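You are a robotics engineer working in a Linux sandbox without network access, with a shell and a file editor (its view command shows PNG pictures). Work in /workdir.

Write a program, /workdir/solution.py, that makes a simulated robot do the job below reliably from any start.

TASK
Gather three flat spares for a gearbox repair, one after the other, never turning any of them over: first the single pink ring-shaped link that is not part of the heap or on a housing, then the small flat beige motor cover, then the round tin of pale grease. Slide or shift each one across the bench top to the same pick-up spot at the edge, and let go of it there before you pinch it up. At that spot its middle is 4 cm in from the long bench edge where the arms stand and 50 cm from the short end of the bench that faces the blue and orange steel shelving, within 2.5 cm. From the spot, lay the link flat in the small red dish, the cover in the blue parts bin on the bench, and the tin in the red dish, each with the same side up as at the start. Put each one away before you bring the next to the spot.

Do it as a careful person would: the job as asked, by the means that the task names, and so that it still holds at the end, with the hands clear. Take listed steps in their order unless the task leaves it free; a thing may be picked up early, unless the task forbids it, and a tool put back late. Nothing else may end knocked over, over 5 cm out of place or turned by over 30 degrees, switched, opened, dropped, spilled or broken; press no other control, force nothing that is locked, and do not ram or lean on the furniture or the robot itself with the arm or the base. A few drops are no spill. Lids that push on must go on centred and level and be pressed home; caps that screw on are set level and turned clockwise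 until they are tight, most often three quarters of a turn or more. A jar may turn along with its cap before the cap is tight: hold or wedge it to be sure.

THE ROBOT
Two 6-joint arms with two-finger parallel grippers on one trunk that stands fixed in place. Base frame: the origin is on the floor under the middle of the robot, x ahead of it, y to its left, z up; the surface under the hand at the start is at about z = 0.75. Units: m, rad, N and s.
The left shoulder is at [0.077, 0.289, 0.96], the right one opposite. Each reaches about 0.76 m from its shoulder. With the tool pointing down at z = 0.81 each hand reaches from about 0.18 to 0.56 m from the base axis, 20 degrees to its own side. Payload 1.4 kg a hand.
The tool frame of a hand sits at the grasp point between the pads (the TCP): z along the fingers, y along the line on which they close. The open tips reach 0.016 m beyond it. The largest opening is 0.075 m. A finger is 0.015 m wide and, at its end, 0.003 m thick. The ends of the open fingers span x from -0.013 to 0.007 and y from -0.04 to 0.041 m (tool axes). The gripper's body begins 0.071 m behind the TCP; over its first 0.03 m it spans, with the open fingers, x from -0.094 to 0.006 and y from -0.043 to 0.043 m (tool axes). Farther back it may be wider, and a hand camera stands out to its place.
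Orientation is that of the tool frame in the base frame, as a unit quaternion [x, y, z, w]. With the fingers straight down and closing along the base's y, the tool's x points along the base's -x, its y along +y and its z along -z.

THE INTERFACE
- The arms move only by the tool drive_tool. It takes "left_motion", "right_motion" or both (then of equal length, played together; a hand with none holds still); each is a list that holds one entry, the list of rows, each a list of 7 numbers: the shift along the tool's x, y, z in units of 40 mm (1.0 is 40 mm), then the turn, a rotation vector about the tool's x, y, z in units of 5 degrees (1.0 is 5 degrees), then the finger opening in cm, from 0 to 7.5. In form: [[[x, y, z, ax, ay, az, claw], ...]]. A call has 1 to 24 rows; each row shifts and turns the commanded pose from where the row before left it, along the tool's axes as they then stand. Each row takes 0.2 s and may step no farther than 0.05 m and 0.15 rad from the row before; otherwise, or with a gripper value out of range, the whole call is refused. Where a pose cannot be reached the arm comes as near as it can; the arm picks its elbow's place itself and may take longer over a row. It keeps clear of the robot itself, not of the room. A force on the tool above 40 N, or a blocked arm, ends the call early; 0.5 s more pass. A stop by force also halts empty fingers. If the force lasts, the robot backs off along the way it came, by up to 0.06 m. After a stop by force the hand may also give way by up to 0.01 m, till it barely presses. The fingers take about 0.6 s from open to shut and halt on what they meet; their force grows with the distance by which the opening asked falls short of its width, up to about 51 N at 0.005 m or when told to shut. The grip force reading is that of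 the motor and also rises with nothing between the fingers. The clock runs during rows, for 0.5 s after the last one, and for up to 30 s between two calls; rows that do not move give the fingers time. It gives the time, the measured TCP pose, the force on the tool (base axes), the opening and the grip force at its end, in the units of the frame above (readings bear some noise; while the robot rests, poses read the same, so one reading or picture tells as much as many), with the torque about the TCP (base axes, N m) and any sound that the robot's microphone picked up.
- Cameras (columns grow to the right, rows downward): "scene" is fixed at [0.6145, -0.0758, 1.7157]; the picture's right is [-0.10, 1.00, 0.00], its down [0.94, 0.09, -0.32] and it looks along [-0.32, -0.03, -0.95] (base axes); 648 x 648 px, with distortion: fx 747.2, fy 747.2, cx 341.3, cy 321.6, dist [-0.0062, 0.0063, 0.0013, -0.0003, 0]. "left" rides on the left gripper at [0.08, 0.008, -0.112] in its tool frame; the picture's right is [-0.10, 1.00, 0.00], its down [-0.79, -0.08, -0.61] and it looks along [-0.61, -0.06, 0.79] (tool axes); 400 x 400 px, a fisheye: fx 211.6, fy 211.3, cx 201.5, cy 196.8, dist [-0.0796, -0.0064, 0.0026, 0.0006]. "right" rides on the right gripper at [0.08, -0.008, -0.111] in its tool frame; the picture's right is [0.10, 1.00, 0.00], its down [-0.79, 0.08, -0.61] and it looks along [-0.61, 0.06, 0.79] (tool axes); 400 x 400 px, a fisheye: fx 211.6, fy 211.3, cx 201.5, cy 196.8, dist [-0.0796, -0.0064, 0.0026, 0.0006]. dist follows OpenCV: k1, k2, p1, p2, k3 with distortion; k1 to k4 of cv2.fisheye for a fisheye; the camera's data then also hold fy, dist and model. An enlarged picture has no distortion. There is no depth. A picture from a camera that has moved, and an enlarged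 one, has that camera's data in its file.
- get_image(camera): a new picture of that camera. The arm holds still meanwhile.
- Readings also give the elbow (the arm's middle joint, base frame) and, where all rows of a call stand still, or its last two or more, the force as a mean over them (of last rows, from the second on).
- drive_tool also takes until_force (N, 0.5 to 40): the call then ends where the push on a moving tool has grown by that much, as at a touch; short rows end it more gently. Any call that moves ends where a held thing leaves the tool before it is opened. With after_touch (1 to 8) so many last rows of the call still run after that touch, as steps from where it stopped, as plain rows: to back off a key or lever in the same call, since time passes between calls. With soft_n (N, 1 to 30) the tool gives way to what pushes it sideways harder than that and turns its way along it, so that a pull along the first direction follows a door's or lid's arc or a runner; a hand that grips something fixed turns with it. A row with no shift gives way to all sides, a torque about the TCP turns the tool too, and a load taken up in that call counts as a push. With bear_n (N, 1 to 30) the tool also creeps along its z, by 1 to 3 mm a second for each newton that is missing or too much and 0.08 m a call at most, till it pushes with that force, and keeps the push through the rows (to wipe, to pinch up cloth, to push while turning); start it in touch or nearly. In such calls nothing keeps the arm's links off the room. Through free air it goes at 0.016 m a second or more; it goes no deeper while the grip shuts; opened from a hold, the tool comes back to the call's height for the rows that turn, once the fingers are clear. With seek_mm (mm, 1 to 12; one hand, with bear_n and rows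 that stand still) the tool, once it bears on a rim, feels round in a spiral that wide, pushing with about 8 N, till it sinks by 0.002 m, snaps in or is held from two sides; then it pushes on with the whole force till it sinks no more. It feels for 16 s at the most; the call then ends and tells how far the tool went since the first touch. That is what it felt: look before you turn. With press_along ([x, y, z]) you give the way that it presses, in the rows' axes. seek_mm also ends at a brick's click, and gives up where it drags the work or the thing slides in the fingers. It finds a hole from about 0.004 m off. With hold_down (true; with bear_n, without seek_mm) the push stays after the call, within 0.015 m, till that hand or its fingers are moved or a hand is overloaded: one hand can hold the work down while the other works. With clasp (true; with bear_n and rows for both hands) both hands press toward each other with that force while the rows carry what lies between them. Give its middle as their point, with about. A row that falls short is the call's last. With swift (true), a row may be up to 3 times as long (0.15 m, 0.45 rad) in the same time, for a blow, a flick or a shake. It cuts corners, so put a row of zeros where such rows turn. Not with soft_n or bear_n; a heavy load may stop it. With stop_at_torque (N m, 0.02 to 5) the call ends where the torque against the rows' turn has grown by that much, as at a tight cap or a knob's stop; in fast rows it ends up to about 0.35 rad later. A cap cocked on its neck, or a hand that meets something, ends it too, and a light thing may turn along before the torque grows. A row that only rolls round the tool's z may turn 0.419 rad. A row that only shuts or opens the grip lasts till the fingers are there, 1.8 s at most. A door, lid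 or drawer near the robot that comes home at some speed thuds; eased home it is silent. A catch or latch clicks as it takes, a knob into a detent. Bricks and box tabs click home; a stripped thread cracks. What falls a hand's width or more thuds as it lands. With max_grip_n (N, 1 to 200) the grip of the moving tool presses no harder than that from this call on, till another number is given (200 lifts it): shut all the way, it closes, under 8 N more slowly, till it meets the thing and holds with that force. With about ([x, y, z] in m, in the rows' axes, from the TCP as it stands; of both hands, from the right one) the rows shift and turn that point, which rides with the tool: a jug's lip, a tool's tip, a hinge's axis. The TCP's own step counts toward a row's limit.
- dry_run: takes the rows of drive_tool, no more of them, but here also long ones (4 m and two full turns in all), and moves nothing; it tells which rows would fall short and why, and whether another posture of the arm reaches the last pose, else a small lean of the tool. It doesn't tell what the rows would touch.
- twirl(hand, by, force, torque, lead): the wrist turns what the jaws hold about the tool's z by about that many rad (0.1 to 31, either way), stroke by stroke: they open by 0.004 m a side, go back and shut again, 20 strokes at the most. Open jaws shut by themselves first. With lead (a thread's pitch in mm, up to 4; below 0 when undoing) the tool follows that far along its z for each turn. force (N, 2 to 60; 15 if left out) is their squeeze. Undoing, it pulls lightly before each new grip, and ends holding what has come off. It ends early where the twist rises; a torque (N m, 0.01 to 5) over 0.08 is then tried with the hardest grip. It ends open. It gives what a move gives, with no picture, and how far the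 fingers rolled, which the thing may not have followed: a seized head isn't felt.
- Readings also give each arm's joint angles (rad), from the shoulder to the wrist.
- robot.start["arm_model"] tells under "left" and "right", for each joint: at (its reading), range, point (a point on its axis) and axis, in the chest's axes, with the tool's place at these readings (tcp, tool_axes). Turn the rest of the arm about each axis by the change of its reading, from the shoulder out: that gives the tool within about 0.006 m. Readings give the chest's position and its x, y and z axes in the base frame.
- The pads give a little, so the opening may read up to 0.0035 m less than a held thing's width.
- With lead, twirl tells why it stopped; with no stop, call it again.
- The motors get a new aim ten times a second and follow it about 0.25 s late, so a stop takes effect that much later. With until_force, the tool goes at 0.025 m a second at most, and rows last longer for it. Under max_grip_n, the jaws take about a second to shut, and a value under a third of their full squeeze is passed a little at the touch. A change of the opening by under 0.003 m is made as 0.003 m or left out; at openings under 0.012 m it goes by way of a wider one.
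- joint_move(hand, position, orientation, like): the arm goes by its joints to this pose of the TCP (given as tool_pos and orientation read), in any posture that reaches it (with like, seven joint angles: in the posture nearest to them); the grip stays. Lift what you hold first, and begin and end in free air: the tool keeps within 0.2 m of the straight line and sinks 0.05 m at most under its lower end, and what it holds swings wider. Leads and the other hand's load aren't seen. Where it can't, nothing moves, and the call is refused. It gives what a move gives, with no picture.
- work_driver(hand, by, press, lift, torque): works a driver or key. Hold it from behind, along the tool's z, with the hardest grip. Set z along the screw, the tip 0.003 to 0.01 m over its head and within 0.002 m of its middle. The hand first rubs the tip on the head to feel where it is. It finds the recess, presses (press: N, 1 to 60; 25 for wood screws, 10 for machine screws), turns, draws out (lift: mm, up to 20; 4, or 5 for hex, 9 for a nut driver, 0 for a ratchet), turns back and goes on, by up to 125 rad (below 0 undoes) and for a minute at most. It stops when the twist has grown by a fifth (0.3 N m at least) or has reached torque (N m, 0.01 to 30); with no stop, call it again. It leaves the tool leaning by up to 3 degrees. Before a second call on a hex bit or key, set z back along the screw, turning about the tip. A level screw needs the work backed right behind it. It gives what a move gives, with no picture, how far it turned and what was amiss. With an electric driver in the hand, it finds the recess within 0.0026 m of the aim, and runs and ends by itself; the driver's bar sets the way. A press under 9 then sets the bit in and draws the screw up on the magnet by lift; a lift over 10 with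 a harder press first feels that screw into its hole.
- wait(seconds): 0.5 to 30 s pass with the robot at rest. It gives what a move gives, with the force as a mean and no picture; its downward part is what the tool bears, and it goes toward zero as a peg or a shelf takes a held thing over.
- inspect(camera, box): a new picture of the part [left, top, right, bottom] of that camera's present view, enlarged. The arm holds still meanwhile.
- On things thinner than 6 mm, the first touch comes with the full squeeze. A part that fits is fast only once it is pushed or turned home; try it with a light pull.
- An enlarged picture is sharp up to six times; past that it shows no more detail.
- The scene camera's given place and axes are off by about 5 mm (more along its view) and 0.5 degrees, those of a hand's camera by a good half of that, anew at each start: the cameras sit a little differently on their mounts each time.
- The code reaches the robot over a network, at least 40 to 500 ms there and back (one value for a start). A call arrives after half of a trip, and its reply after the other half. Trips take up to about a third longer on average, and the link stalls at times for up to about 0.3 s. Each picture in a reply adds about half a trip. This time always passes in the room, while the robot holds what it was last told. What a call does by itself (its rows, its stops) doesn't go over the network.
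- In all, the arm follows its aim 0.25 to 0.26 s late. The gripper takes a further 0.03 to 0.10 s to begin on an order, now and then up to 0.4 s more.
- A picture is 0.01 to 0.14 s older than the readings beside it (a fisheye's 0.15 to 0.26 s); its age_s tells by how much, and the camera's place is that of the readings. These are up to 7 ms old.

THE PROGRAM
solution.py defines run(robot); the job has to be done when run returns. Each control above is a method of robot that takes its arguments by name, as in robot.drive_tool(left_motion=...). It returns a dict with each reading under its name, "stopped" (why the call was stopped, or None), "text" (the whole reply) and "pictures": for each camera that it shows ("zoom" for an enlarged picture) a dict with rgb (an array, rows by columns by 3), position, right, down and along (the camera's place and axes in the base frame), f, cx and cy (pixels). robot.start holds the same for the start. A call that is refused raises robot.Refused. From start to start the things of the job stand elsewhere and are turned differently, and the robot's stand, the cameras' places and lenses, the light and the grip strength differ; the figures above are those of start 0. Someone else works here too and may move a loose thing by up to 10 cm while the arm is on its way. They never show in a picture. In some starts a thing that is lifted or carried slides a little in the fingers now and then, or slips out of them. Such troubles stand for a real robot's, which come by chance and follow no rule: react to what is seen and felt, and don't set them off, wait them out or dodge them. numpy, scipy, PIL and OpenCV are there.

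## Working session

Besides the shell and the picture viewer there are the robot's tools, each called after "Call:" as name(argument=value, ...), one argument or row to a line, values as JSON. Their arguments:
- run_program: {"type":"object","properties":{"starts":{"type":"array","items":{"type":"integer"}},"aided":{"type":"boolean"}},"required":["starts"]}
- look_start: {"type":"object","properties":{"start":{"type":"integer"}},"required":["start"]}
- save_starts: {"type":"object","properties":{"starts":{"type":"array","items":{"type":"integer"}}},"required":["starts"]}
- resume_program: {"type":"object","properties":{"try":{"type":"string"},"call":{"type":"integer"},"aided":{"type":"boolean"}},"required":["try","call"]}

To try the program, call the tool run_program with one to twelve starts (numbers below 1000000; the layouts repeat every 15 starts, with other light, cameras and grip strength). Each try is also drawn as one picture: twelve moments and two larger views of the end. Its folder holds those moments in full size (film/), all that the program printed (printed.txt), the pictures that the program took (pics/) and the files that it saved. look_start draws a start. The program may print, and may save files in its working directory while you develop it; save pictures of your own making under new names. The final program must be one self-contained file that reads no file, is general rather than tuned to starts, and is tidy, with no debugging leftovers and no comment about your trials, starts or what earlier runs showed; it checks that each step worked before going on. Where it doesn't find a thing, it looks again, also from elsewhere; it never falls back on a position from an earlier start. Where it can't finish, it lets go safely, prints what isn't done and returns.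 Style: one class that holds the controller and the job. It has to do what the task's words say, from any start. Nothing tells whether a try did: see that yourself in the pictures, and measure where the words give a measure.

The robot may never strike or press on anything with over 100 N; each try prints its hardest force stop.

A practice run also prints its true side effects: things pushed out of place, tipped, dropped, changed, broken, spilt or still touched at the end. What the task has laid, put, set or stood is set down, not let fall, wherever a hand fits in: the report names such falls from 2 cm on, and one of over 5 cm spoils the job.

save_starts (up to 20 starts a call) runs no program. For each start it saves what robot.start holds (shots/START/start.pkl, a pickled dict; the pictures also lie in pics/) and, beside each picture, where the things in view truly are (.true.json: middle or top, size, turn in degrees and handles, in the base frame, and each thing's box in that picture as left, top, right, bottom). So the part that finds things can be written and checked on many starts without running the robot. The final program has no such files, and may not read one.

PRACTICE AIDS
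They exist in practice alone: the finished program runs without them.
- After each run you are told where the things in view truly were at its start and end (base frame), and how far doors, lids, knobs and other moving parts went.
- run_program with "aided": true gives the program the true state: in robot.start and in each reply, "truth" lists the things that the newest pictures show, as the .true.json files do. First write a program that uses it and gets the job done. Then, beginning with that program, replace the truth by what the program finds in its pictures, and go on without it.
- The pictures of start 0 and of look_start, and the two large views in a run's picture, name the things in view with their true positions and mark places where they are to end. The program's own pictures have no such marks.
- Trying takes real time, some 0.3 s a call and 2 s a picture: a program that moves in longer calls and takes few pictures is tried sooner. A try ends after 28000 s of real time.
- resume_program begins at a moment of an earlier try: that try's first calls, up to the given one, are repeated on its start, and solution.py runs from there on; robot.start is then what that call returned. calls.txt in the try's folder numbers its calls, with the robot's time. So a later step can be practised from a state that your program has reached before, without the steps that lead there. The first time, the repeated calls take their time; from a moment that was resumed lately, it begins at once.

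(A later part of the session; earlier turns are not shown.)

```bash
cd /workdir && cat p2_vision.py
```

```text
# ---------------------------------------------------------------- pictures

def make_view(picture):
    """A picture with its lens, its pose and its colours measured against the bench top's."""
    view = SimpleNamespace(
        position=np.array(picture["position"], float),
        axes=Rotation.from_matrix(np.column_stack([picture[k] for k in ("right", "down", "along")])).as_matrix(),
        focal=np.array([picture["f"], picture.get("fy", picture["f"])], float),
        centre=np.array([picture["cx"], picture["cy"]], float) - 0.5,
        fisheye=picture.get("model") == "fisheye",
        dist=np.array(picture.get("dist", np.zeros(5)), float))
    colour = np.log(np.asarray(picture["rgb"], np.float32) + 4)
    colour -= bench_colour(view, colour)
    view.red, view.blue = colour[..., 0] - colour[..., 1], colour[..., 2] - colour[..., 1]
    view.light, view.white = np.exp(colour.max(axis=2)), np.exp(colour.min(axis=2))
    view.tint = np.hypot(view.red, view.blue)
    view.dark = (view.tint < 0.22) & (view.light < 0.42)
    return view


def bench_colour(view, colour):
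    """The typical logarithmic colour of the well-lit bench top in a picture."""
    rows, columns = np.mgrid[2:colour.shape[0]:5, 2:colour.shape[1]:5].reshape(2, -1)
    hits = on_level(view, np.c_[columns, rows], BENCH_Z)
    near = (hits[:, 0] > 0.2) & (hits[:, 0] < 0.75) & (np.abs(hits[:, 1]) < 0.5)
    samples = colour[rows, columns][near if near.sum() > 100 else slice(None)]
    white = np.zeros(3, np.float32)
    for spread in (0.38, 0.12):
        plain = samples[np.ptp(samples - white, axis=1) < spread]
        if len(plain) < 20:
            break
        white = np.median(plain[plain[:, 1] >= np.percentile(plain[:, 1], 60)], axis=0)
    return white


def project(view, points):
    """The pixels at which points of the map appear."""
    local = (np.atleast_2d(points) - view.position) @ view.axes
    if view.fisheye:
        radius = np.hypot(local[:, 0], local[:, 1]) + 1e-12
        angle = np.arctan2(radius, local[:, 2])
        bent = angle * np.polyval([*view.dist[::-1], 1], angle ** 2)
        flat = local[:, :2] * (bent / radius)[:, None]
    else:
        flat = cv2.projectPoints(local, np.zeros(3), np.zeros(3), np.eye(3), view.dist)[0][:, 0]
    return flat * view.focal + view.centre


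def rays(view, pixels):
    """Unit directions in the map through pixels."""
    if len(pixels) == 0:
        return np.zeros((0, 3))
    flat = (np.asarray(pixels, float) - view.centre) / view.focal
    if view.fisheye:
        angle = bent = np.hypot(flat[:, 0], flat[:, 1]) + 1e-12
        for _ in range(12):
            angle = bent / np.polyval([*view.dist[::-1], 1], np.minimum(angle, 1.6) ** 2)
        local = np.c_[flat * (np.sin(angle) / bent)[:, None], np.cos(angle)]
    else:
        local = np.c_[cv2.undistortPoints(flat[:, None], np.eye(3), view.dist)[:, 0], np.ones(len(flat))]
    return local / np.linalg.norm(local, axis=1, keepdims=True) @ view.axes.T


def on_level(view, pixels, z):
    """Where the rays through pixels meet a level; far off for those that do not."""
    directions = rays(view, pixels)
    return view.position + directions * ((z - view.position[2]) / np.minimum(directions[:, 2], -1e-3))[:, None]


def move_view(view, pivot, shift, turn):
    view.position, view.axes = pivot + shift + turn @ (view.position - pivot), turn @ view.axes


def box_round(view, point, half):
    """The square part of a picture that shows what lies within a distance of a point."""
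    limits = np.array(view.light.shape[::-1]) - 1
    reach = min(half * view.focal[0] / np.linalg.norm(point - view.position), limits.min() / 2)
    middle = np.clip(project(view, point)[0], reach, limits - reach)
    return [int(value) for value in (*(middle - reach), *(middle + reach))]


def sample(image, pixels, beyond):
    return ndimage.map_coordinates(image, [pixels[:, 1], pixels[:, 0]], order=1, cval=beyond, output=float)


def hull_of(corners, eye):
    """Those corners of a convex body that make its outline as seen from above, in order."""
    offsets = corners - eye
    return corners[cv2.convexHull(np.float32(offsets[:, :2] / offsets[:, 2:]), returnPoints=False)[:, 0]]


def miss_angles(corners, eye, directions):
    """By what angle each ray passes a convex body; below zero where it hits."""
    offsets = hull_of(corners, eye) - eye
    normals = np.cross(offsets, np.roll(offsets, 1, axis=0))
    lengths = np.linalg.norm(normals, axis=1)
    normals = normals[lengths > 1e-9] / lengths[lengths > 1e-9, None]
    normals *= -np.sign(normals @ offsets.mean(axis=0))[:, None]
    return (directions @ normals.T).max(axis=1)


def contour_of(view, body, place):
    """Pixels round a convex body at a place, also beyond the picture."""
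    hull = hull_of(put(body, place), view.position)
    border = np.linspace(hull, np.roll(hull, -1, axis=0), 4, endpoint=False, axis=1).reshape(-1, 3)
    return np.float32(np.clip(project(view, border), -2000, 2000))


def mask_of(view, contour):
    return cv2.fillPoly(np.zeros(view.light.shape, np.uint8), [np.int32(np.round(contour * 16))], 1, shift=4) > 0


def silhouette(view, body, place):
    return mask_of(view, contour_of(view, body, place))


def hide(view, points):
    """Keep the part of a picture that some points span from being taken for the bench top's edge."""
    view.white[mask_of(view, cv2.convexHull(np.float32(project(view, points)))[:, 0])] = np.nan


def colour_match(view, name, places):
    """An image that exceeds 1 where a pixel has the thing's colour."""
    red, blue = view.red, view.blue
    if name == "bin":
        return np.where(blue > 0.1, blue - red, 0) / 0.4
    if name in ("dish", "link"):
        redness = np.where(blue > -0.5 * red - 0.05, red, 0)
        if name == "dish":
            return redness / 0.33
        match = redness / 0.18
        if "dish" in places:
            match[ndimage.binary_dilation(silhouette(view, THINGS["dish"].body, places["dish"]), np.ones((3, 3)))] = 0
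            floor = silhouette(view, DISH_FLOOR, places["dish"]) & silhouette(view, DISH_MOUTH, places["dish"])
            floor &= red > 0.5
            if floor.any():
                match[floor] = (cv2.GaussianBlur(blue, (0, 0), 0.6)[floor] - np.median(blue[floor])) / 0.055
        return match
    yellowness = np.where((blue < 0.03 - red) & (view.light > 0.3), red - blue, 0)
    if name == "cover":
        on_blue = "bin" in places and silhouette(view, THINGS["bin"].body, places["bin"])
        return yellowness / np.where(on_blue, 0.14, 0.32)
    deep = cv2.dilate(cv2.erode(np.uint8(yellowness > 0.38), np.ones((3, 3))), np.ones((9, 9))) > 0
    return np.where(deep, 0, yellowness) / 0.14


def colour_blobs(view, name, places):
    """The patches of a thing's colour: each one's mask, and the part of its border that is in plain sight."""
    match = np.float32(colour_match(view, name, places))
    labels, _ = ndimage.label(match > 1, np.ones((3, 3)))
    unclear = cv2.dilate(np.uint8(view.dark), np.ones((5, 5)), borderType=cv2.BORDER_CONSTANT, borderValue=1)
    for label, (rows, columns) in enumerate(ndimage.find_objects(labels), 1):
        if np.count_nonzero(labels[rows, columns] == label) < 20:
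            continue
        window = np.s_[max(rows.start - 2, 0):rows.stop + 2, max(columns.start - 2, 0):columns.stop + 2]
        own = np.where(np.isin(labels[window], (0, label)), np.minimum(match[window], 2), 0)
        fine = cv2.resize(np.float32(own), None, fx=4, fy=4, interpolation=cv2.INTER_LINEAR) > 1
        contours = cv2.findContours(np.uint8(fine), cv2.RETR_EXTERNAL, cv2.CHAIN_APPROX_NONE)[0]
        if not contours:
            continue
        contour = max(contours, key=len)[:, 0]
        hull = cv2.convexHull(contour)[:, 0]
        on_hull = cv2.polylines(np.zeros(fine.shape, np.uint8), [hull], True, 1, 12)[contour[:, 1], contour[:, 0]] > 0
        hull, plain = [(points + 0.5) / 4 - 0.5 + [window[1].start, window[0].start]
                       for points in (hull, hull if name == "link" else contour[on_hull])]
        if name not in ("link", "tin"):
            plain = plain[sample(unclear, plain, 1) < 0.5]
        if len(plain) >= 6:
            mask = mask_of(view, hull)
            yield SimpleNamespace(mask=mask, border=hull, plain=plain[::1 + len(plain) // 80],
                                  solidity=np.mean(match[mask] > 1))


def fit_place(view, name, guess, pixels):
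    """The place near a guess at which a thing's outline runs through the pixels, and the misfit in pixels."""
    directions = rays(view, pixels)

    def place_for(change):
        return guess + [change[0], change[1], 0, change[2], 0]

    def misfit(change):
        angles = miss_angles(put(THINGS[name].body, place_for(change)), view.position, directions)
        return np.r_[angles * view.focal[0], change * [30, 30, 1]]

    fit = least_squares(misfit, np.zeros(3), loss="soft_l1", x_scale=[0.005, 0.005, 0.2], max_nfev=25)
    return place_for(fit.x * [1, 1, name != "tin"]), float(np.mean(np.abs(fit.fun[:-3])))


def overlap(view, name, place, blob):
    """How well a blob and a thing at a place cover each other, from 0 to 1, leaving out what is hidden."""
    expected = silhouette(view, THINGS[name].body, place)
    seen = np.count_nonzero(expected & blob.mask)
    if seen < 0.4 * np.count_nonzero(expected):
        return 0.0
    return seen / np.count_nonzero(blob.mask | (expected & ~view.dark))


def container_at(point, places):
    """The name of the container that a point lies in, or None."""
    return next((name for name, place in places.items() if THINGS[name].hollow and lies_in(point, name, place)), None)


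def find(view, name, places):
    """The blobs near the robot that may be a thing, each with the place that fits it best.

    overlap tells how well they cover each other, and share how much of the thing would be in sight there.
    """
    thing = THINGS[name]
    for blob in colour_blobs(view, name, places):
        flat = on_level(view, blob.border, BENCH_Z + thing.height)
        middle, sides, angle = cv2.minAreaRect(np.float32(flat[:, :2]))
        if not (0.15 < middle[0] < 0.8 and abs(middle[1]) < 0.5 and 0.6 < max(sides) / thing.size[0] < 1.7):
            continue
        if name == "link" and blob.solidity > 0.92:
            continue
        yaw = np.radians(angle + 90 * (sides[0] < sides[1]))
        turns = {"link": (0, np.pi), "tin": (0,)}.get(name, (0, np.pi / 2))
        z = BENCH_Z + FLOOR_THICKNESS * bool(not thing.hollow and container_at(middle, places))
        fits = [fit_place(view, name, np.array([*middle, z, yaw + turn, side]), blob.plain)
                for turn in turns for side in ((1, -1) if name == "link" else (1,))]
        blob.place = min(fits, key=lambda fit: fit[1])[0]
        blob.overlap = overlap(view, name, blob.place, blob)
        contour = contour_of(view, thing.body, blob.place)
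        blob.share = np.count_nonzero(mask_of(view, contour) & ~view.dark) / cv2.contourArea(contour)
        yield blob


def trace_edge(view, starts, way):
    """Pixels at which the bench top ends, going from each start along a way."""
    shares = np.linspace(0, 1, int(np.linalg.norm(way) / 0.0005))
    pixels = []
    for start in starts:
        path = project(view, np.c_[start + np.outer(shares, way), np.full(len(shares), BENCH_Z)])
        run = np.r_[0, np.cumsum(np.linalg.norm(np.diff(path, axis=0), axis=1))]
        path = np.stack([np.interp(np.arange(0, run[-1], 0.5), run, axis) for axis in path.T], axis=1)
        if len(path) < 40:
            continue
        white = np.where(sample(view.tint, path, 1) < 0.3, sample(view.white, path, np.nan), np.nan)
        windows = np.lib.stride_tricks.sliding_window_view(white, 24)
        inner, outer = windows[:, :8].min(axis=1), windows[:, 13:].max(axis=1)
        drops = np.nonzero((inner > 0.6) & (outer < 0.84 * inner) & np.isfinite(windows).all(axis=1))[0]
        if len(drops):
            fall = windows[drops[0], 6:18]
            half = (fall[0] + fall.min()) / 2
            step = int(np.argmax(fall < half))
            past = (half - fall[step]) / max(fall[step - 1] - fall[step], 1e-6)
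            index = drops[0] + 6 + step
            pixels.append(path[index] + past * (path[index - 1] - path[index]))
    return np.reshape(pixels, (-1, 2))


def in_line(along, across, max_slope, band):
    """The mask of the points on the straight line that most of them keep to; empty if these are few."""
    best = np.zeros(len(along), bool)
    for i, j in itertools.combinations(range(0, len(along), 1 + len(along) // 60), 2):
        if abs(along[j] - along[i]) > 0.04:
            slope = (across[j] - across[i]) / (along[j] - along[i])
            close = np.abs(across - across[i] - slope * (along - along[i])) < band
            if abs(slope) < max_slope and close.sum() > best.sum():
                best = close
    return best & (best.sum() >= 8)


def long_edge_pixels(view, edge=None):
    """Pixels on the straight bench edge at which the arms stand; near that edge, once it is known."""
    pixels = trace_edge(view, [(0.42, y) for y in np.arange(-0.46, 0.5, 0.012)], np.array([-0.28, 0]))
    pixels = pixels[np.abs(on_level(view, pixels, PLATE_TOP)[:, 0] - PLATE_FRONT) > 0.012]
    if edge is not None:
        pixels = pixels[np.abs((on_level(view, pixels, BENCH_Z) - edge[0])[:, :2] @ edge_axes(edge)[0]) < 0.02]
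    points = on_level(view, pixels, BENCH_Z)
    return pixels[in_line(points[:, 1], points[:, 0], 0.2, 0.003)]


def find_long_edge(views):
    """Two points of the bench edge at which the arms stand, or None."""
    points = np.vstack([on_level(view, long_edge_pixels(view), BENCH_Z) for view in views])
    points = points[in_line(points[:, 1], points[:, 0], 0.1, 0.004)]
    if len(points) < 40:
        return None
    line = np.polyfit(points[:, 1], points[:, 0], 1)
    return np.array([[np.polyval(line, y), y, BENCH_Z] for y in (-0.3, 0.3)])


def edge_axes(edge):
    """Unit directions into the bench and along its long edge, to the left."""
    along = (edge[1] - edge[0])[:2] / distance(edge[1], edge[0])
    return np.array([along[1], -along[0]]), along


def find_corner(views, edge):
    """Where the long edge meets the short end on the robot's right, or None."""
    inward, along = edge_axes(edge)
    starts = [edge[0, :2] + inset * inward for inset in np.arange(0.02, 0.25, 0.008)]
    points = np.vstack([on_level(view, trace_edge(view, starts, -0.45 * along), BENCH_Z) for view in views])
    offsets = points[:, :2] - edge[0, :2]
    offsets = offsets[in_line(offsets @ inward, offsets @ along, 0.05, 0.006)]
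    if len(offsets) < 18:
        return None
    return edge[0, :2] + along * np.mean(offsets @ along)


def borders_like(view, name, places):
    """The rays through the plain border of each blob that has about the colour and the size of a thing."""
    area = np.count_nonzero(silhouette(view, THINGS[name].body, places[name]))
    return [rays(view, blob.plain) for blob in colour_blobs(view, name, places)
            if 0.15 * area < np.count_nonzero(blob.mask) < 2.2 * area]


def fit_camera(view, pivot, places, edge, spread):
    """The shift and the turn about a pivot that make a view agree with the map, and the landmarks that agree.

    spread is the shift and the turn to be expected. Landmarks are matched anew as the fit gets finer.
    """
    bodies = {name: put(THINGS[name].body, place) for name, place in places.items()}
    sights = {name: borders_like(view, name, places) for name in places}
    if edge is not None and len(pixels := long_edge_pixels(view, edge)):
        sights["edge"] = [rays(view, pixels)]

    def misses(change, name, directions):
        turn = Rotation.from_rotvec(change[3:]).as_matrix()
        eye = pivot + change[:3] + turn @ (view.position - pivot)
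        if name in bodies:
            return miss_angles(bodies[name], eye, directions @ turn.T) * view.focal[0]
        normal = np.cross(*(edge - eye))
        return directions @ turn.T @ normal / np.linalg.norm(normal) * view.focal[0]

    def misfit(change, matches, scale):
        every = [misses(change, *match) / scale for match in matches.items()]
        damped = [np.sign(miss) * np.sqrt(np.log1p(miss ** 2) * 24 / max(len(miss), 30)) for miss in every]
        return np.concatenate([*damped, change / np.repeat(spread, 3)])

    change = np.zeros(6)
    for gate, scale in ((32, 8), (9, 3), (3, 1.2), (1, 0.7)):
        matches = {}
        for name, borders in sights.items():
            offsets = [np.percentile(np.abs(misses(change, name, border)), 35) for border in borders]
            if min(offsets, default=gate) < gate:
                matches[name] = borders[np.argmin(offsets)]
        steps = np.repeat([0.005, 0.03], 3)
        change = least_squares(misfit, change, args=(matches, scale), x_scale=steps, max_nfev=20).x
    return change[:3], Rotation.from_rotvec(change[3:]).as_matrix(), list(matches)


def camera_from_fingertips(view, tool_axes, gap):
    """The hand camera's position in its tool frame, from the two fingertips in its picture, or None."""
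    labels, _ = ndimage.label(cv2.morphologyEx(np.uint8(view.dark), cv2.MORPH_OPEN, np.ones((3, 3))))
    rows, columns = np.nonzero(np.isin(labels, labels[-1][labels[-1] > 0]))
    if len(rows) < 100:
        return None
    directions = rays(view, np.c_[columns, rows]) @ tool_axes
    pitch = np.arctan2(directions[:, 0], directions[:, 2])
    across = directions[:, 1] / np.hypot(directions[:, 0], directions[:, 2])
    tips = []
    for finger in (across < 0, across > 0):
        if finger.sum() < 50:
            return None
        end = finger & (pitch > pitch[finger].max() - 0.006)
        tips.append((pitch[finger].max(), across[end].mean()))
    (pitch_a, across_a), (pitch_b, across_b) = tips
    if abs(pitch_a - pitch_b) > 0.015:
        return None
    reach, pitch = (gap + TIP_THICKNESS) / (across_b - across_a), (pitch_a + pitch_b) / 2
    return TIP_CORNER_IN_TOOL - reach * np.array([np.sin(pitch), (across_a + across_b) / 2, np.cos(pitch)])
```

```bash
cd /workdir && sed -n 1,420p p3_job.py
```

```text
# ---------------------------------------------------------------- the controller and the job

class SpareGatherer:
    """Drives both arms through the job. A step that fails raises RuntimeError."""

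    def __init__(self, robot):
        self.robot = robot
        self.readings = robot.start
        self.places = {}
        self.set_down = set()
        self.failed_grips = []
        self.edge = None
        self.spot = None
        self.arms = {hand: SimpleNamespace(
            shape=arm_shape(robot.start["arm_model"][hand], robot.start["chest position"]),
            command=self.tool(hand), opening=FULL_OPENING, parked=False, unsure=False,
            shift=np.zeros(3), turn=np.eye(3), mount=np.zeros(3)) for hand in SIDES}

    # ------------------------------------------------------------ the job

    def run(self):
        gathered = set()
        try:
            self.prepare()
            for name, container in ORDER:
                self.gather(name, container)
                gathered.add(name)
        except (RuntimeError, self.robot.Refused) as trouble:
            print(f"Cannot go on: {trouble}.")
        self.withdraw()
        for name, container in ORDER:
            done = name in gathered and self.is_in(name, container)
            print(f"The {name} {'lies' if done else 'is NOT put away'} in the {container}.")

    def prepare(self):
        """Map the bench, calibrate both hands against the map and find the pick-up spot."""
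        self.withdraw()
        first_views = [self.survey()[0], *self.calibrate("left"), *self.calibrate("right")]
        self.edge = self.search("the long edge", find_long_edge, first_views)
        corner = self.search("the short end", lambda views: find_corner(views, self.edge), [])
        inward, along = edge_axes(self.edge)
        self.spot = np.r_[corner + SPOT_FROM_EDGE * inward + SPOT_FROM_END * along, BENCH_Z]

    def gather(self, name, container):
        """Put one spare away by way of the spot; after a mishap, go on from wherever it lies."""
        slid, self.failed_grips = False, []
        for steps_left in range(STEPS_PER_SPARE, -1, -1):
            try:
                self.withdraw()
                self.locate({name, container} | THINGS.keys() - self.places.keys())
                if self.is_in(name, container):
                    return
                self.set_down.discard(name)
                if steps_left and slid and distance(self.places[name], self.spot) < SPOT_TOLERANCE:
                    self.put_away(name, container)
                elif steps_left:
                    self.slide_to_spot(name, container)
                    slid = True
            except RuntimeError as trouble:
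                print(f"Trouble with the {name}: {trouble}.")
                slid = False
        raise RuntimeError(f"the {name} did not get into the {container}")

    def is_in(self, name, container):
        return name in self.places and container_at(self.places[name], self.places) == container

    def slide_to_spot(self, name, container):
        """Pinch a spare, slide it over the bench to the spot, and let go of it."""
        grip = self.hover_over(name, lambda: self.plan_slide(name, container))
        self.pinch(name, grip)
        hand, arm, (bend, end) = grip.hand, self.arms[grip.hand], grip.path
        end = poses_over(self.spot, end[3:4], end[4], grip.held)[0]
        poses = [*between(grip.pose, bend, 0.016), *between(bend, end, 0.016)]
        floor = self.pose(hand)[2] - arm.shift[2]
        self.move(hand, [raised(self.pose(hand), -0.001)])
        for count, pose in enumerate(poses + [end] * 4, 1 - len(poses)):
            self.drag(hand, pose, floor + arm.shift[2])
            self.places[name] = at_height(under_hand(self.pose(hand), grip.held), BENCH_Z)
            self.check_hold(hand, name)
            if count % 5 == 0:
                self.aligned_view(hand, carried=name)
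            if count >= 0 and distance(self.pose(hand), end) < 0.003:
                break
        self.release(hand, SLIDE_PLAY)

    def put_away(self, name, container):
        """Pinch a spare up from the spot and set it down in its container."""
        grip = self.hover_over(name, lambda: self.plan_transfer(name, container, self.places[name], {}))
        if distance(self.places[name], self.spot) > SPOT_TOLERANCE + 0.004:
            raise RuntimeError("it is no longer at the spot")
        hand = grip.hand
        self.pinch(name, grip)
        try:
            goal = self.bring_over(name, container, grip)
            self.land(hand, goal)
            self.check_hold(hand, name)
        except RuntimeError:
            if self.holds(hand, name):
                self.carry(name, grip, raised(grip.pose, CARRY_ROOM))
            raise
        self.places[name] = under_hand(self.pose(hand), grip.held)
        self.release(hand, RELEASE_PLAY)
        self.set_down.add(name)
        self.move(hand, [at_height(self.aim(hand), BENCH_Z + THINGS[container].height + HOVER)])
        self.note(self.aligned_view(hand, carried=name), name)

    def bring_over(self, name, container, grip):
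        """Carry a spare over its container, as the cameras see it from there; gives the pose for setting down."""
        for _ in range(4):
            goal, before = self.plan_release(name, container, grip).pose, dict(self.places)
            self.carry(name, grip, raised(goal, THINGS[container].height + CARRY_ROOM - FLOOR_THICKNESS))
            view, seen = self.look_round(grip.hand, carried=name)
            if container not in {*seen, *view.landmarks}:
                raise RuntimeError(f"the {container} is not under the hand")
            if not has_moved(container, before[container], self.places[container], 0.003):
                return goal
        raise RuntimeError(f"the {container} does not stay in its place")

    def hover_over(self, name, plan):
        """Hover over a spare with a grip that fits what the cameras see from there, and give that grip."""
        for _ in range(4):
            grip = plan()
            if grip is None:
                raise RuntimeError("no hand can get at it")
            before = dict(self.places)
            self.travel(grip.hand, raised(grip.pose, HOVER), THINGS[name].opening)
            if not self.note(self.look_round(grip.hand)[0], name):
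                self.failed_grips.append(grip)
                raise RuntimeError("the hand's camera does not see it")
            if not any(has_moved(other, place, self.places[other], 0.006) for other, place in before.items()):
                grip.pose = pinch_pose(name, self.places[name], *grip.pose[3:])
                return grip
        raise RuntimeError("things do not stay in their places")

    def pinch(self, name, grip):
        """Lower the open fingers round a spare, check by the hand's camera where it lies, and shut them on it."""
        hand, thing = grip.hand, THINGS[name]
        self.failed_grips.append(grip)
        for leeway in (1, 1, 1.3, 1.6):
            self.land(hand, grip.pose, feel=thing.tip_height == 0)
            if thing.tip_height == 0:
                self.calibrate_by_touch(hand, grip.pose[2])
            before = self.places[name]
            if not self.note(self.hand_view(hand), name) or has_moved(name, before, self.places[name], 0.009):
                raise RuntimeError("it is not between the fingers")
            grip.pose = pinch_pose(name, self.places[name], *grip.pose[3:])
            miss = in_hand(self.pose(hand), grip.pose)[:2]
            if np.all(np.abs(miss) < leeway * np.array(thing.leeway)):
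                self.set_opening(hand, 0, max_grip_n=thing.grip)
                self.check_hold(hand, name)
                grip.held[0] += miss[0]
                self.failed_grips.pop()
                return
            self.move(hand, [raised(self.pose(hand), 0.022)], step=0.01)
        raise RuntimeError("the fingers do not come down round it")

    def carry(self, name, grip, goal):
        """Carry a spare to a pose, no higher than the things on the way ask for."""
        hand = grip.hand
        try:
            self.move(hand, self.plan_carry(name, grip, goal), step=0.016, rest=1)
            self.check_hold(hand, name)
        finally:
            self.places[name] = at_height(under_hand(self.pose(hand), grip.held), BENCH_Z)

    def holds(self, hand, name):
        return -0.006 < self.gap(hand) - THINGS[name].size[1] < 0.005

    def check_hold(self, hand, name):
        if not self.holds(hand, name):
            raise RuntimeError("the fingers do not hold it")

    def release(self, hand, play):
        """Ease the push off, open the fingers by some play and lift them; the joints' lag turns round on the way up.

        Fingers that then cannot open further are wedged in a container: they go back down and open less.
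        """
        gap = self.gap(hand)
        for opening in (gap + play, gap + play / 2):
            pose, lag = self.pose(hand), np.clip(self.lag(hand), -FREE_LAG, FREE_LAG)
            self.move(hand, [pose])
            self.set_opening(hand, opening)
            self.move(hand, [raised(pose - lag / 2, up) for up in (0.003, HOVER)], step=0.01)
            self.set_opening(hand, opening + 0.012)
            if self.gap(hand) > self.arms[hand].opening - 0.004:
                return
            self.lower(hand, pose, feel=True)
        raise RuntimeError(f"the {hand} hand's fingers are wedged")

    def withdraw(self):
        """Set down whatever a hand still holds, and park both arms."""
        for hand, arm in self.arms.items():
            try:
                if arm.opening == 0 and self.gap(hand) > 0.005:
                    self.lower(hand, at_height(self.pose(hand), BENCH_Z), feel=True)
                    self.release(hand, RELEASE_PLAY)
                self.park(hand)
            except (RuntimeError, self.robot.Refused) as trouble:
                print(f"The {hand} hand could not withdraw: {trouble}.")

    # ------------------------------------------------------------ planning

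    def others(self, name):
        return {other: place for other, place in self.places.items() if other != name}

    def risks(self, hand, poses, name, gap, held=None, rise=HOVER):
        """For each pose, a cost for coming near other things, the robot's plate or the arm's limits."""
        arm = self.arms[hand]
        costs = strain(arm, poses, rise)
        able = costs < 2 * RISK_LIMIT
        if able.any():
            points = outline(poses[able], name, gap, held)
            room = room_for(poses[able], points, self.others(name))
            plate = prism_distance(points[..., 0] - arm.shift[0] - PLATE_FRONT, points[..., 2] - PLATE_TOP).min(axis=1)
            costs[able] += shortfall(room, 0.012, 0.005) + shortfall(room, 0.03, 0.04) + shortfall(plate, 0.024, 0.005)
        return np.where(able, costs, np.inf)

    def grips(self, name, place, skews=(0,)):
        """The ways to pinch a spare, square to its sides or a little askew; the best first, failed ones later."""
        thing = THINGS[name]
        turns = itertools.product(YAWS, (0,)) if name == "tin" else itertools.product((0, np.pi), skews)
        turn, skew, lean = np.array([(*way, lean) for way in turns for lean in thing.leans]).T
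        yaws = wrap(place[3] + place[4] * thing.twist + turn + skew)
        poses = np.array([pinch_pose(name, place, *way) for way in zip(yaws, lean)])
        grips = []
        for hand in SIDES:
            risks = self.risks(hand, poses, name, thing.opening)
            costs = risks + 10 * skew ** 2 + thing.lean_cost * lean ** 2
            for failed in self.failed_grips:
                if failed.hand == hand:
                    costs += 1.5 * (np.linalg.norm(wrap(poses - failed.pose) * [10, 10, 0, 1, 2], axis=1) < 0.4)
            grips += [SimpleNamespace(hand=hand, pose=pose, held=in_hand(pose, place), cost=cost)
                      for pose, risk, cost in zip(poses, risks, costs) if risk < RISK_LIMIT]
        return sorted(grips, key=lambda grip: grip.cost)

    def plan_release(self, name, container, grip):
        """The best pose for setting a held spare down in a container, leaving room for the spares to come."""
        box, place, thing = THINGS[container], self.places[container], THINGS[name]
        slack = (np.array(box.foot) - thing.size[1]) / 2 - WALL_THICKNESS
        grid = [(x * slack[0], y * slack[1], FLOOR_THICKNESS)
                for x in np.linspace(-0.9, 0.9, 17) for y in np.linspace(-0.8, 0.8, 7)]
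        poses = poses_over(put(np.array(grid), place), wrap(place[3] + YAWS), grip.pose[4], grip.held)
        gap = thing.size[1] + RELEASE_PLAY
        costs = self.risks(grip.hand, poses, name, gap, grip.held, box.height + HOVER)
        good = costs <= costs.min() + RISK_LIMIT
        poses, costs = poses[good], costs[good]
        costs += shortfall(room_for(poses, outline(poses, name, gap, None), {container: place}), 0.005, 0.001)
        for later, home in ORDER[ORDER.index((name, container)) + 1:]:
            if home == container:
                offset = (box.foot[0] - THINGS[later].size[0]) / 2 - WALL_THICKNESS - 0.005
                ends = put(np.array([[offset, 0, FLOOR_THICKNESS], [-offset, 0, FLOOR_THICKNESS]]), place)
                foot = load_outline(poses, name, grip.held)
                room = np.maximum(*[room_for(poses, foot, {later: np.r_[end, 0, 1]}) for end in ends])
                costs += shortfall(room, 0.012, 0.005)
        return SimpleNamespace(pose=poses[costs.argmin()], cost=costs.min())

    def plan_transfer(self, name, container, place, release_costs):
        """The best grip for taking a spare from a place to its container, or None; release_costs is a memo."""
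        best = None
        for grip in self.grips(name, place):
            if best and grip.cost >= best.cost:
                break
            key = (grip.hand, grip.pose[4], round(grip.held[0], 4))
            if key not in release_costs:
                release_costs[key] = self.plan_release(name, container, grip).cost
            grip.cost += release_costs[key]
            if best is None or grip.cost < best.cost:
                best = grip
        return best

    def plan_slide(self, name, container):
        """The best grip, with its path, for sliding a spare to the spot so that it can be put away from there."""
        place, release_costs = self.places[name], {}
        transfers = [self.plan_transfer(name, container, np.r_[self.spot, place[3] + turn, place[4]], release_costs)
                     for turn in YAWS]
        later = np.array([transfer.cost if transfer else np.inf for transfer in transfers])
        options = []
        for grip in self.grips(name, place, SKEWS):
            ends = poses_over(self.spot, grip.pose[3] + YAWS, grip.pose[4], grip.held)
            risks = self.risks(grip.hand, ends, name, THINGS[name].opening, grip.held)
            costs = grip.cost + risks + later + 0.2 * np.abs(YAWS)
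            options += [(cost, grip, end) for cost, end, risk in zip(costs, ends, risks) if risk < RISK_LIMIT]
        best = None
        for cost, grip, end in sorted(options, key=lambda option: option[0])[:30]:
            if best and cost >= best.cost - 0.5:
                break
            path_cost, path = self.plan_path(
                grip.pose, end, lambda poses: self.risks(grip.hand, poses, name, THINGS[name].size[1], grip.held))
            if best is None or cost + path_cost < best.cost:
                best = SimpleNamespace(**{**vars(grip), "cost": cost + path_cost, "path": path})
        return best

    def plan_path(self, start, end, risks_at):
        """The best way over the bench from one pose to another by one bend: its cost, the bend and the end."""
        inward = edge_axes(self.edge)[0]
        aside = heading(np.arctan2(end[0] - start[0], start[1] - end[1]))
        best = (np.inf, None)
        for share, detour in itertools.product((0.5, 0.1, 0.9), (0, 0.025, -0.025, 0.05, -0.05, 0.08, -0.08, 0.12, -0.12)):
            for turned in (share, 0, 1):
                bend = start + (end - start) * [share, share, share, turned, 0] + np.r_[detour * aside, 0, 0, 0]
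                poses = np.vstack([between(start, bend, 0.012), between(bend, end, 0.012)])
                risks = risks_at(poses) + shortfall((poses[:, :2] - self.edge[0, :2]) @ inward, 0.034, 0.005)
                cost = risks.max() + 0.1 * risks.sum() + 0.012 * len(poses)
                if best[1] is None or cost < best[0] - 0.05:
                    best = (cost, np.array([bend, end]))
            if best[0] < 0.5:
                break
        return best

    def plan_carry(self, name, grip, goal):
        """Poses that bring a spare to a pose, low and over bare bench, rising only over what is in the way."""
        start = self.pose(grip.hand)
        start = np.r_[start[:2], max(start[2], grip.pose[2] + CARRY_ROOM), start[3], goal[4]]
        bystanders = {other: place for other, place in self.others(name).items()
                      if container_at(place, self.places) != dict(ORDER)[name]}

        def risks_at(poses):
            shadow = load_outline(poses, name, grip.held) * [1, 1, 0] + [0, 0, BENCH_Z]
            return strain(self.arms[grip.hand], poses, 0) + shortfall(room_for(poses, shadow, bystanders), 0.03, 0.02)

        bend, end = self.plan_path(start, at_height(goal, start[2]), risks_at)[1]
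        poses = np.vstack([start, between(start, bend, 0.012), between(bend, end, 0.012)])
        needed = np.r_[poses[:-1, 2], goal[2]]
        for z in np.arange(start[2], TRAVEL_Z + 0.02, 0.004):
            poses[:, 2] = z
            room = room_for(poses, outline(poses, name, THINGS[name].size[1], grip.held), self.others(name))
            needed = np.where(room < CARRY_ROOM - 0.004, np.maximum(needed, z + 0.004), needed)
        steps = np.arange(len(poses))
        poses[:, 2] = (needed - 0.012 * np.maximum(np.abs(steps[:, None] - steps) - 1, 0)).max(axis=1)
        return np.vstack([poses, goal])

    # ------------------------------------------------------------ looking

    def survey(self, carried=None):
        """Look at the bench from above and note what has moved; gives the view and the things in sight."""
        view = make_view(self.robot.get_image(camera="scene")["pictures"]["scene"])
        seen = set()
        for name in THINGS:
            for blob in self.candidates(view, name)[:3] if name != carried else ():
                if self.still_there(view, name, blob, 0.002) or self.note(self.close_up(view, name, blob.place), name):
                    seen.add(name)
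                    break
        return view, seen

    def close_up(self, view, name, place):
        """An enlarged scene view of a thing and some bench top round it."""
        container = container_at(place, self.places)
        if container and not THINGS[name].hollow:
            name, place = container, self.places[container]
        box = box_round(view, place[:3], 0.7 * THINGS[name].size[0] + 0.04)
        return make_view(self.robot.inspect(camera="scene", box=box)["pictures"]["zoom"])

    def candidates(self, view, name):
        """The blobs that may be a thing; those in easy reach and near its last place come first."""
        blobs = [blob for blob in find(view, name, self.places)
                 if all(overlap(view, other, place, blob) < blob.overlap for other, place in self.others(name).items())]
        for blob in blobs:
            reach = min(distance(blob.place, arm.shape.base) for arm in self.arms.values()) - THINGS[name].size[0] / 2
            away = distance(blob.place, self.places[name]) if name in self.places else abs(blob.place[1]) - 0.18
            blob.score = blob.overlap - 2 * max(reach - 0.53, 0) - 2 * max(away - 0.13, 0)
        return sorted((blob for blob in blobs if blob.score > 0.45), key=lambda blob: -blob.score)

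    def still_there(self, view, name, blob, slack):
        """Whether a blob shows a thing at the place that is known."""
        if name not in self.places:
            return False
        return (not has_moved(name, blob.place, self.places[name], slack)
                or overlap(view, name, self.places[name], blob) > blob.overlap - 0.03)

    def note(self, view, name, slack=0.0):
        """Whether a thing surely shows in a view; its place is taken from there unless it is within the slack."""
        for blob in self.candidates(view, name):
            if slack and self.still_there(view, name, blob, slack):
                return True
            if blob.overlap > SURE and blob.share > SURE:
                self.update(name, blob.place)
                return True
        return False

    def update(self, name, place):
        """Give a thing a new place; a container takes along what lies in it."""
        for other in self.others(name):
            if self.is_in(other, name):
                old = self.places[name]
                yaw = old[3] + wrap(2 * (place[3] - old[3])) / 2
                self.places[other] = under_hand(np.r_[place[:3], yaw], in_hand(old, self.places[other]))
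        self.places[name] = place

    def locate(self, names):
        """Find things from above, or else with the hands' cameras; what was set down may lie hidden."""
        missing = names - self.set_down - self.survey()[1]
        if missing:
            missing -= self.survey()[1]
        views = self.hand_views()
        while missing and (view := next(views, None)):
            missing = {other for other in missing if not self.note(view, other)}
        if missing:
            raise RuntimeError(f"the {' and the '.join(missing)} cannot be seen")

    def search(self, what, finder, views):
        """Add views from the hands until a finder gives a part of the bench."""
        more_views = self.hand_views()
        while not views or (found := finder(views)) is None:
            views.append(next(more_views, None))
            if views[-1] is None:
                raise RuntimeError(f"{what} of the bench is not in sight")
        return found

    def look_round(self, hand, carried=None):
        """Note what has moved, from above and from a hand; gives the hand's view and the things in sight."""
        seen = self.survey(carried)[1]
        view = self.aligned_view(hand, carried)
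        for name, place in self.others(carried).items():
            near = distance(place, view.position) < THINGS[name].size[0] / 2 + 0.15
            if name not in seen and near and self.note(view, name, 0.004):
                seen.add(name)
        return view, seen

    def hand_views(self):
```

```bash
cd /workdir && sed -n 420,900p p3_job.py; cat dev_tail.py; cat build.sh
```

```text
    def hand_views(self):
        """Views of the bench from several poses of either hand."""
        for hand in sorted(SIDES, key=SIDES.get):
            for pose in LOOK_POSES:
                self.travel(hand, self.mirrored(hand, pose), FULL_OPENING)
                yield self.aligned_view(hand)

    def hand_view(self, hand):
        """A hand camera's view, set into the map by the readings and the calibration."""
        arm = self.arms[hand]
        view = make_view(self.robot.get_image(camera=hand)["pictures"][hand])
        position, axes = self.tool(hand)
        view.position += axes @ arm.mount
        tip = position + axes @ TIP_IN_TOOL
        hide(view, tip + finger_points(self.gap(hand) + 0.004) @ (axes @ HAND_TO_TOOL).T)
        move_view(view, tip, arm.shift, arm.turn)
        return view

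    def aligned_view(self, hand, carried=None, error=FINE_ERROR):
        """A hand camera's view fitted to the map by landmarks; the hand's calibration is corrected by that fit."""
        arm, view, pivot = self.arms[hand], self.hand_view(hand), self.pose(hand)[:3]
        places = {name: place for name, place in self.others(carried).items()
                  if THINGS[name].hollow or not container_at(place, self.places)}
        shift, turn, view.landmarks = fit_camera(view, pivot, places, self.edge, error)
        move_view(view, pivot, shift, turn)
        arm.shift, arm.turn = arm.shift + shift, turn @ arm.turn
        return view

    def calibrate(self, hand):
        """Find how a hand's camera sits and how far its readings are from the map; gives two fitted views."""
        arm, views = self.arms[hand], []
        for pose in LOOK_POSES:
            self.travel(hand, self.mirrored(hand, pose), FULL_OPENING)
            if not arm.mount.any():
                self.measure_mount(hand)
            before = arm.shift, arm.turn
            view = self.aligned_view(hand, error=FINE_ERROR if views else RAW_ERROR)
            if len(view.landmarks) >= 3:
                views.append(view)
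            else:
                arm.shift, arm.turn = before
            if len(views) == 2:
                return views
        if not views:
            raise RuntimeError(f"the {hand} hand's camera cannot be fitted to the bench")
        return views

    def measure_mount(self, hand):
        """Find from the fingertips in its picture how far a hand's camera is from its stated position."""
        position, axes = self.tool(hand)
        view = make_view(self.robot.get_image(camera=hand)["pictures"][hand])
        box = box_round(view, position + axes @ TIP_CORNER_IN_TOOL, 0.05)
        view = make_view(self.robot.inspect(camera=hand, box=box)["pictures"]["zoom"])
        camera = camera_from_fingertips(view, axes, self.gap(hand))
        stated = (view.position - position) @ axes
        if camera is not None and np.linalg.norm(camera - stated) < 0.015:
            self.arms[hand].mount = camera - stated

    def calibrate_by_touch(self, hand, z):
        """With the fingertips on the bench at a known height, correct their distance from the hand's camera."""
        arm = self.arms[hand]
        sight = arm.turn @ self.tool(hand)[1] @ SIGHT_IN_TOOL
        further = (z - self.pose(hand)[2]) / sight[2]
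        arm.shift, arm.mount = arm.shift + further * sight, arm.mount - further / 2 * SIGHT_IN_TOOL

    # ------------------------------------------------------------ moving

    @staticmethod
    def mirrored(hand, pose):
        return pose * [1, SIDES[hand], 1, SIDES[hand], 1]

    def tool(self, hand):
        """The position and the axes of a tool as they are read."""
        return (np.array(self.readings[f"{hand}_tool_pos"], float),
                Rotation.from_quat(self.readings[f"{hand}_orientation"]).as_matrix())

    def gap(self, hand):
        return self.readings[f"{hand}_finger_gap"]

    def in_map(self, hand, position, axes):
        arm = self.arms[hand]
        yaw, pitch, _ = Rotation.from_matrix(arm.turn @ axes @ HAND_TO_TOOL).as_euler("ZYX")
        return np.r_[position + axes @ TIP_IN_TOOL + arm.shift, yaw, -pitch]

    def pose(self, hand):
        """Where a hand is."""
        return self.in_map(hand, *self.tool(hand))

    def aim(self, hand):
        """Where a hand is told to be."""
        return self.in_map(hand, *self.arms[hand].command)

    def rows_to(self, hand, pose):
        """The rows that take a hand's command to a pose."""
        arm = self.arms[hand]
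        position, axes = arm.command
        new_axes = arm.turn.T @ hand_axes(pose) @ HAND_TO_TOOL
        arm.command = (pose[:3] - arm.shift - new_axes @ TIP_IN_TOOL, new_axes)
        shift, turn = arm.command[0] - position, Rotation.from_matrix(axes.T @ new_axes).as_rotvec()
        count = int(max(np.linalg.norm(shift) / MAX_SHIFT, np.linalg.norm(turn) / MAX_TURN)) + 1
        turns = Rotation.from_rotvec(np.outer(np.arange(count) / count, turn)).as_matrix()
        return [[*(shift / count @ axes @ so_far / 0.04), *(np.degrees(turn / count) / 5)] for so_far in turns]

    def drive(self, hand, rows, **options):
        """Play rows; where they are cut short or out of reach, the command is only roughly known after that."""
        arm = self.arms[hand]
        arm.parked = False
        for first in range(0, len(rows), MAX_ROWS):
            motion = [[float(value) for value in (*row, arm.opening * 100)] for row in rows[first:first + MAX_ROWS]]
            self.readings = self.robot.drive_tool(**{f"{hand}_motion": [motion]}, **options)
            if self.readings["stopped"] or any("out of reach" in key for key in self.readings):
                arm.command, arm.unsure = self.tool(hand), True
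                break
        if reason := self.readings["stopped"]:
            self.readings = self.robot.wait(seconds=1)
            raise RuntimeError(f"the {hand} hand stopped ({reason})")

    def move(self, hand, goals, step=0.03, rest=0):
        """Send a hand through poses in straight lines, at a step a row."""
        rows = [row for goal in goals for pose in between(self.aim(hand), goal, step)
                for row in self.rows_to(hand, pose)]
        self.drive(hand, rows + [[0] * 6] * rest)

    def set_opening(self, hand, opening, **options):
        self.arms[hand].opening = min(opening, FULL_OPENING)
        self.drive(hand, [[0] * 6] * 2, **options)

    def travel(self, hand, goal, opening):
        """Go to a pose with the other arm parked, by way of a height that clears all things."""
        self.park(next(other for other in SIDES if other != hand))
        self.fly(hand, goal, opening)

    def park(self, hand):
        """Take a hand out of the way; a command that is only roughly known is set anew there."""
        arm = self.arms[hand]
        if not arm.parked:
            self.fly(hand, self.mirrored(hand, PARK_POSE), FULL_OPENING)
        if arm.unsure:
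            position, axes = arm.command
            self.readings = self.robot.joint_move(
                hand=hand, position=position.tolist(), orientation=Rotation.from_matrix(axes).as_quat().tolist(),
                like=list(self.readings[f"{hand}_joint angles"]))
        arm.parked, arm.unsure = True, False

    def fly(self, hand, goal, opening):
        aim = self.aim(hand)
        if aim[2] < TRAVEL_Z - 0.005:
            self.move(hand, [at_height(aim, max(aim[2], BENCH_Z + HOVER)), aloft(aim)], step=0.02)
        self.arms[hand].opening = opening
        self.move(hand, [aloft(goal), goal], rest=1)

    def lag(self, hand):
        """How far a hand's aim is ahead of it."""
        return self.aim(hand) - self.pose(hand)

    def drag(self, hand, goal, floor):
        """Go one step over the bench, aiming lower if the hand floats and higher if it rubs too hard."""
        lag = self.lag(hand)
        rubbing = np.hypot(*lag[:2]) - FREE_LAG[0]
        if rubbing > 0.025:
            raise RuntimeError(f"the {hand} hand is held up")
        floating = max(self.pose(hand)[2] - floor - 0.0005, 0) if rubbing < 0.002 else 0
        z = np.clip(self.aim(hand)[2] + np.clip(0.25 * rubbing, -0.0005, 0.003) - floating, floor - 0.008, floor + 0.008)
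        self.move(hand, [np.r_[goal[:2] + np.clip(lag[:2], -FREE_LAG[:2], FREE_LAG[:2]), z, goal[3:]]], step=0.01)

    def lower(self, hand, goal, feel=False):
        """Lower a hand to a pose within a narrowing funnel; with feel, go on until it meets something.

        The aim is corrected step by step, as the soft joints lag. Gives the height over the pose at the end.
        """
        stalled = False
        for _ in range(40):
            pose, lag = self.pose(hand), self.lag(hand)
            height = pose[2] - goal[2]
            if (stalled and lag[2] < -TOUCH_LAG) or (height < 0.002 and not feel):
                return height
            if height < -0.015:
                break
            centred = distance(pose, goal) < 0.003 + 0.12 * height or height < 0.004
            down = np.clip(height / 3, 0.003, 0.012) if centred else 0.001
            aside = np.clip(lag[:2] + 0.6 * (goal - pose)[:2], -MAX_LAG, MAX_LAG)
            self.move(hand, [np.r_[pose[:2] + aside, pose[2] + lag[2] - down, goal[3:]]], step=0.004)
            stalled = centred and pose[2] - self.pose(hand)[2] < 0.4 * down or lag[2] < -MAX_LAG
        raise RuntimeError(f"the {hand} hand does not meet the surface")

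    def land(self, hand, goal, feel=True):
        """Lower a hand onto a pose, check that nothing holds it up, and ease the push off."""
        if self.lower(hand, goal, feel) > 0.012:
            raise RuntimeError(f"the {hand} hand is held up")
        if self.lag(hand)[2] < -TOUCH_LAG:
            self.move(hand, [at_height(self.aim(hand), self.pose(hand)[2] - 0.003)])


def run(robot):
    SpareGatherer(robot).run()


# ================= development only =================
import pickle, time, traceback, functools
NAME={'crank link':'link','motor cover':'cover','grease tin':'tin','reject dish':'dish','pin bin':'bin'}
DEV=[]; CALLS=[]; TRUE={}
def say(*a): DEV.append(' '.join(str(x) for x in a))
def mm(v): return '['+' '.join(f'{x*1000:.1f}' for x in v)+']'
def pp(p): return '['+' '.join(f'{x*1000:.1f}' for x in p[:3])+f' {np.degrees(p[3]):.0f} {np.degrees(p[4]):.0f}]'
def pl(p): return '['+' '.join(f'{x*1000:.1f}' for x in p[:3])+f' {np.degrees(wrap(p[3])):.0f} {p[4]:.0f}]'
def truth(r):
    out=''
    for t in r.get('truth') or []:
        if t['name'] in NAME and 'centre' in t:
            n=NAME[t['name']]; v=np.r_[t['centre'],t.get('yaw',0),t.get('tilt',0)]
            if n not in TRUE or np.abs((v-TRUE[n])*[1000,1000,1000,.5,.5]).max()>0.8:
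                out+=f' |{n} {mm(v[:3])} y{v[3]:.0f} t{v[4]:.0f}'; TRUE[n]=v
        if 'strip' in t['name'] and 'spot' not in TRUE:
            TRUE['spot']=np.array([t['top'][0]-.135+.04,t['top'][1]-.85+.5]); out+=f" |spot {mm(TRUE['spot'])}"
    return out
class Spy:
    def __init__(s,robot): s._r=robot; s.start=robot.start; s.Refused=robot.Refused; s.job=None; CALLS.append(('start',{},robot.start)); say('start',truth(robot.start))
    def __getattr__(s,name):
        def call(**kw):
            r=getattr(s._r,name)(**kw); CALLS.append((name,kw,r)); j=s.job
            if name=='drive_tool':
                h='left' if 'left_motion' in kw else 'right'
                p=j.in_map(h,np.array(r[h+'_tool_pos']),Rotation.from_quat(r[h+'_orientation']).as_matrix())
                say(f'    {len(CALLS)-1} t{r["time_s"]:.0f} {h[0]} n{len(kw[h+"_motion"][0])}',pp(p),'lag',mm((p-j.aim(h))[:3]),f'g{r[h+"_finger_gap"]*1000:.1f}/{r[h+"_grasp_force"]:.0f} F',np.round(r[h+'_wrist_force']).astype(int),r['stopped'] or '',*['SHORT '+str(v) for k,v in r.items() if 'out of reach' in k],truth(r))
            else: say(f'    {len(CALLS)-1} {name}',*kw.values(),truth(r))
            return r
        return call
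def traced(name,show):
    f=getattr(SpareGatherer,name)
    @functools.wraps(f)
    def g(self,*a,**k):
        t=time.process_time()
        if show is None: say('==',name,*[x for x in a if isinstance(x,str)])
        try: r=f(self,*a,**k)
        except RuntimeError as e: say('  !!',name,e); raise
        if show: say('  ',name,show(self,r,*a,**k),f'({time.process_time()-t:.1f}s)')
        return r
    setattr(SpareGatherer,name,g)
def rel(j,n): return pl(j.places[n])+(' d'+mm(j.places[n][:2]-TRUE[n][:2]) if n in TRUE else '')
for n in ('slide_to_spot','put_away','pinch','carry','release','withdraw','calibrate','locate'): traced(n,None)
traced('plan_slide',lambda j,r,*a: r and f'{r.hand} {pp(r.pose)} cost {r.cost:.1f} path '+' '.join(pp(p) for p in r.path))
traced('hover_over',lambda j,r,*a: f'{r.hand} {pp(r.pose)} cost {r.cost:.1f}')
traced('prepare',lambda j,r: f'spot {mm(j.spot)} edge {mm(j.edge[:,0])} mounts '+' '.join(mm(a.mount) for a in j.arms.values())+' spot err '+(mm(j.spot[:2]-TRUE['spot']-np.mean([j.places[n][:2]-TRUE[n][:2] for n in ('link','cover') if n in TRUE and n in j.places],axis=0)) if 'spot' in TRUE else ''))
traced('survey',lambda j,r,*a,**k: ' '.join(f'{n}{"" if n in r[1] else "?"}{rel(j,n)}' for n in j.places))
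traced('note',lambda j,r,v,n,*a: f'{n} {a} {r} '+(rel(j,n) if r else '')+' cands '+' '.join(f'{b.overlap:.2f}/{b.share:.2f}/{b.score:.2f}' for b in j.candidates(v,n)))
_av=SpareGatherer.aligned_view
def aligned_view(j,h,*a,**k):
    s0=j.arms[h].shift; v=_av(j,h,*a,**k)
    say('   align',h,','.join(v.landmarks),'d',mm(j.arms[h].shift-s0),'shift',mm(j.arms[h].shift),'turn',np.round(Rotation.from_matrix(j.arms[h].turn).as_rotvec(degrees=True),1)); return v
SpareGatherer.aligned_view=aligned_view
VIEWS=[]
_mk=make_view
def make_view(p):
    v=_mk(p); v.call=len(CALLS)-1; return v
_note=SpareGatherer.note
def note(j,v,n,*a):
    VIEWS.append(('note',v.call,n,v.position,v.axes,dict(j.places),dict(TRUE))); return _note(j,v,n,*a)
SpareGatherer.note=note
_fc=fit_camera
def fit_camera(v,pivot,places,edge,spread):
    VIEWS.append(('fit',v.call,(pivot,edge,spread),v.position,v.axes,dict(places),dict(TRUE))); return _fc(v,pivot,places,edge,spread)
_cbt=SpareGatherer.calibrate_by_touch
def cbt(j,h,z): say('   touch',h,f'dz {(j.pose(h)[2]-z)*1000:.1f}'); _cbt(j,h,z)
SpareGatherer.calibrate_by_touch=cbt
def run(robot):
    spy=Spy(robot); j=SpareGatherer(spy); spy.job=j
    try: j.run()
    except Exception: say(traceback.format_exc()); print(traceback.format_exc()[-600:])
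    finally:
        pickle.dump(VIEWS,open('views.pkl','wb'))
        open('dev.txt','w').write('\n'.join(DEV)+'\n')
        pickle.dump([(n,k,{**r,'pictures':{c:{**p,'rgb':None} for c,p in (r.get('pictures') or {}).items()}}) for n,k,r in CALLS],open('log.pkl','wb'))
#!/bin/bash
cd /workdir
cat p1_geometry.py <(echo) p2_vision.py <(echo) p3_job.py > lib.py
if [ "$1" = final ]; then cp lib.py solution.py; else cat lib.py dev_tail.py > solution.py; fi
python -c "import ast;ast.parse(open('solution.py').read())" && wc -l solution.py
```

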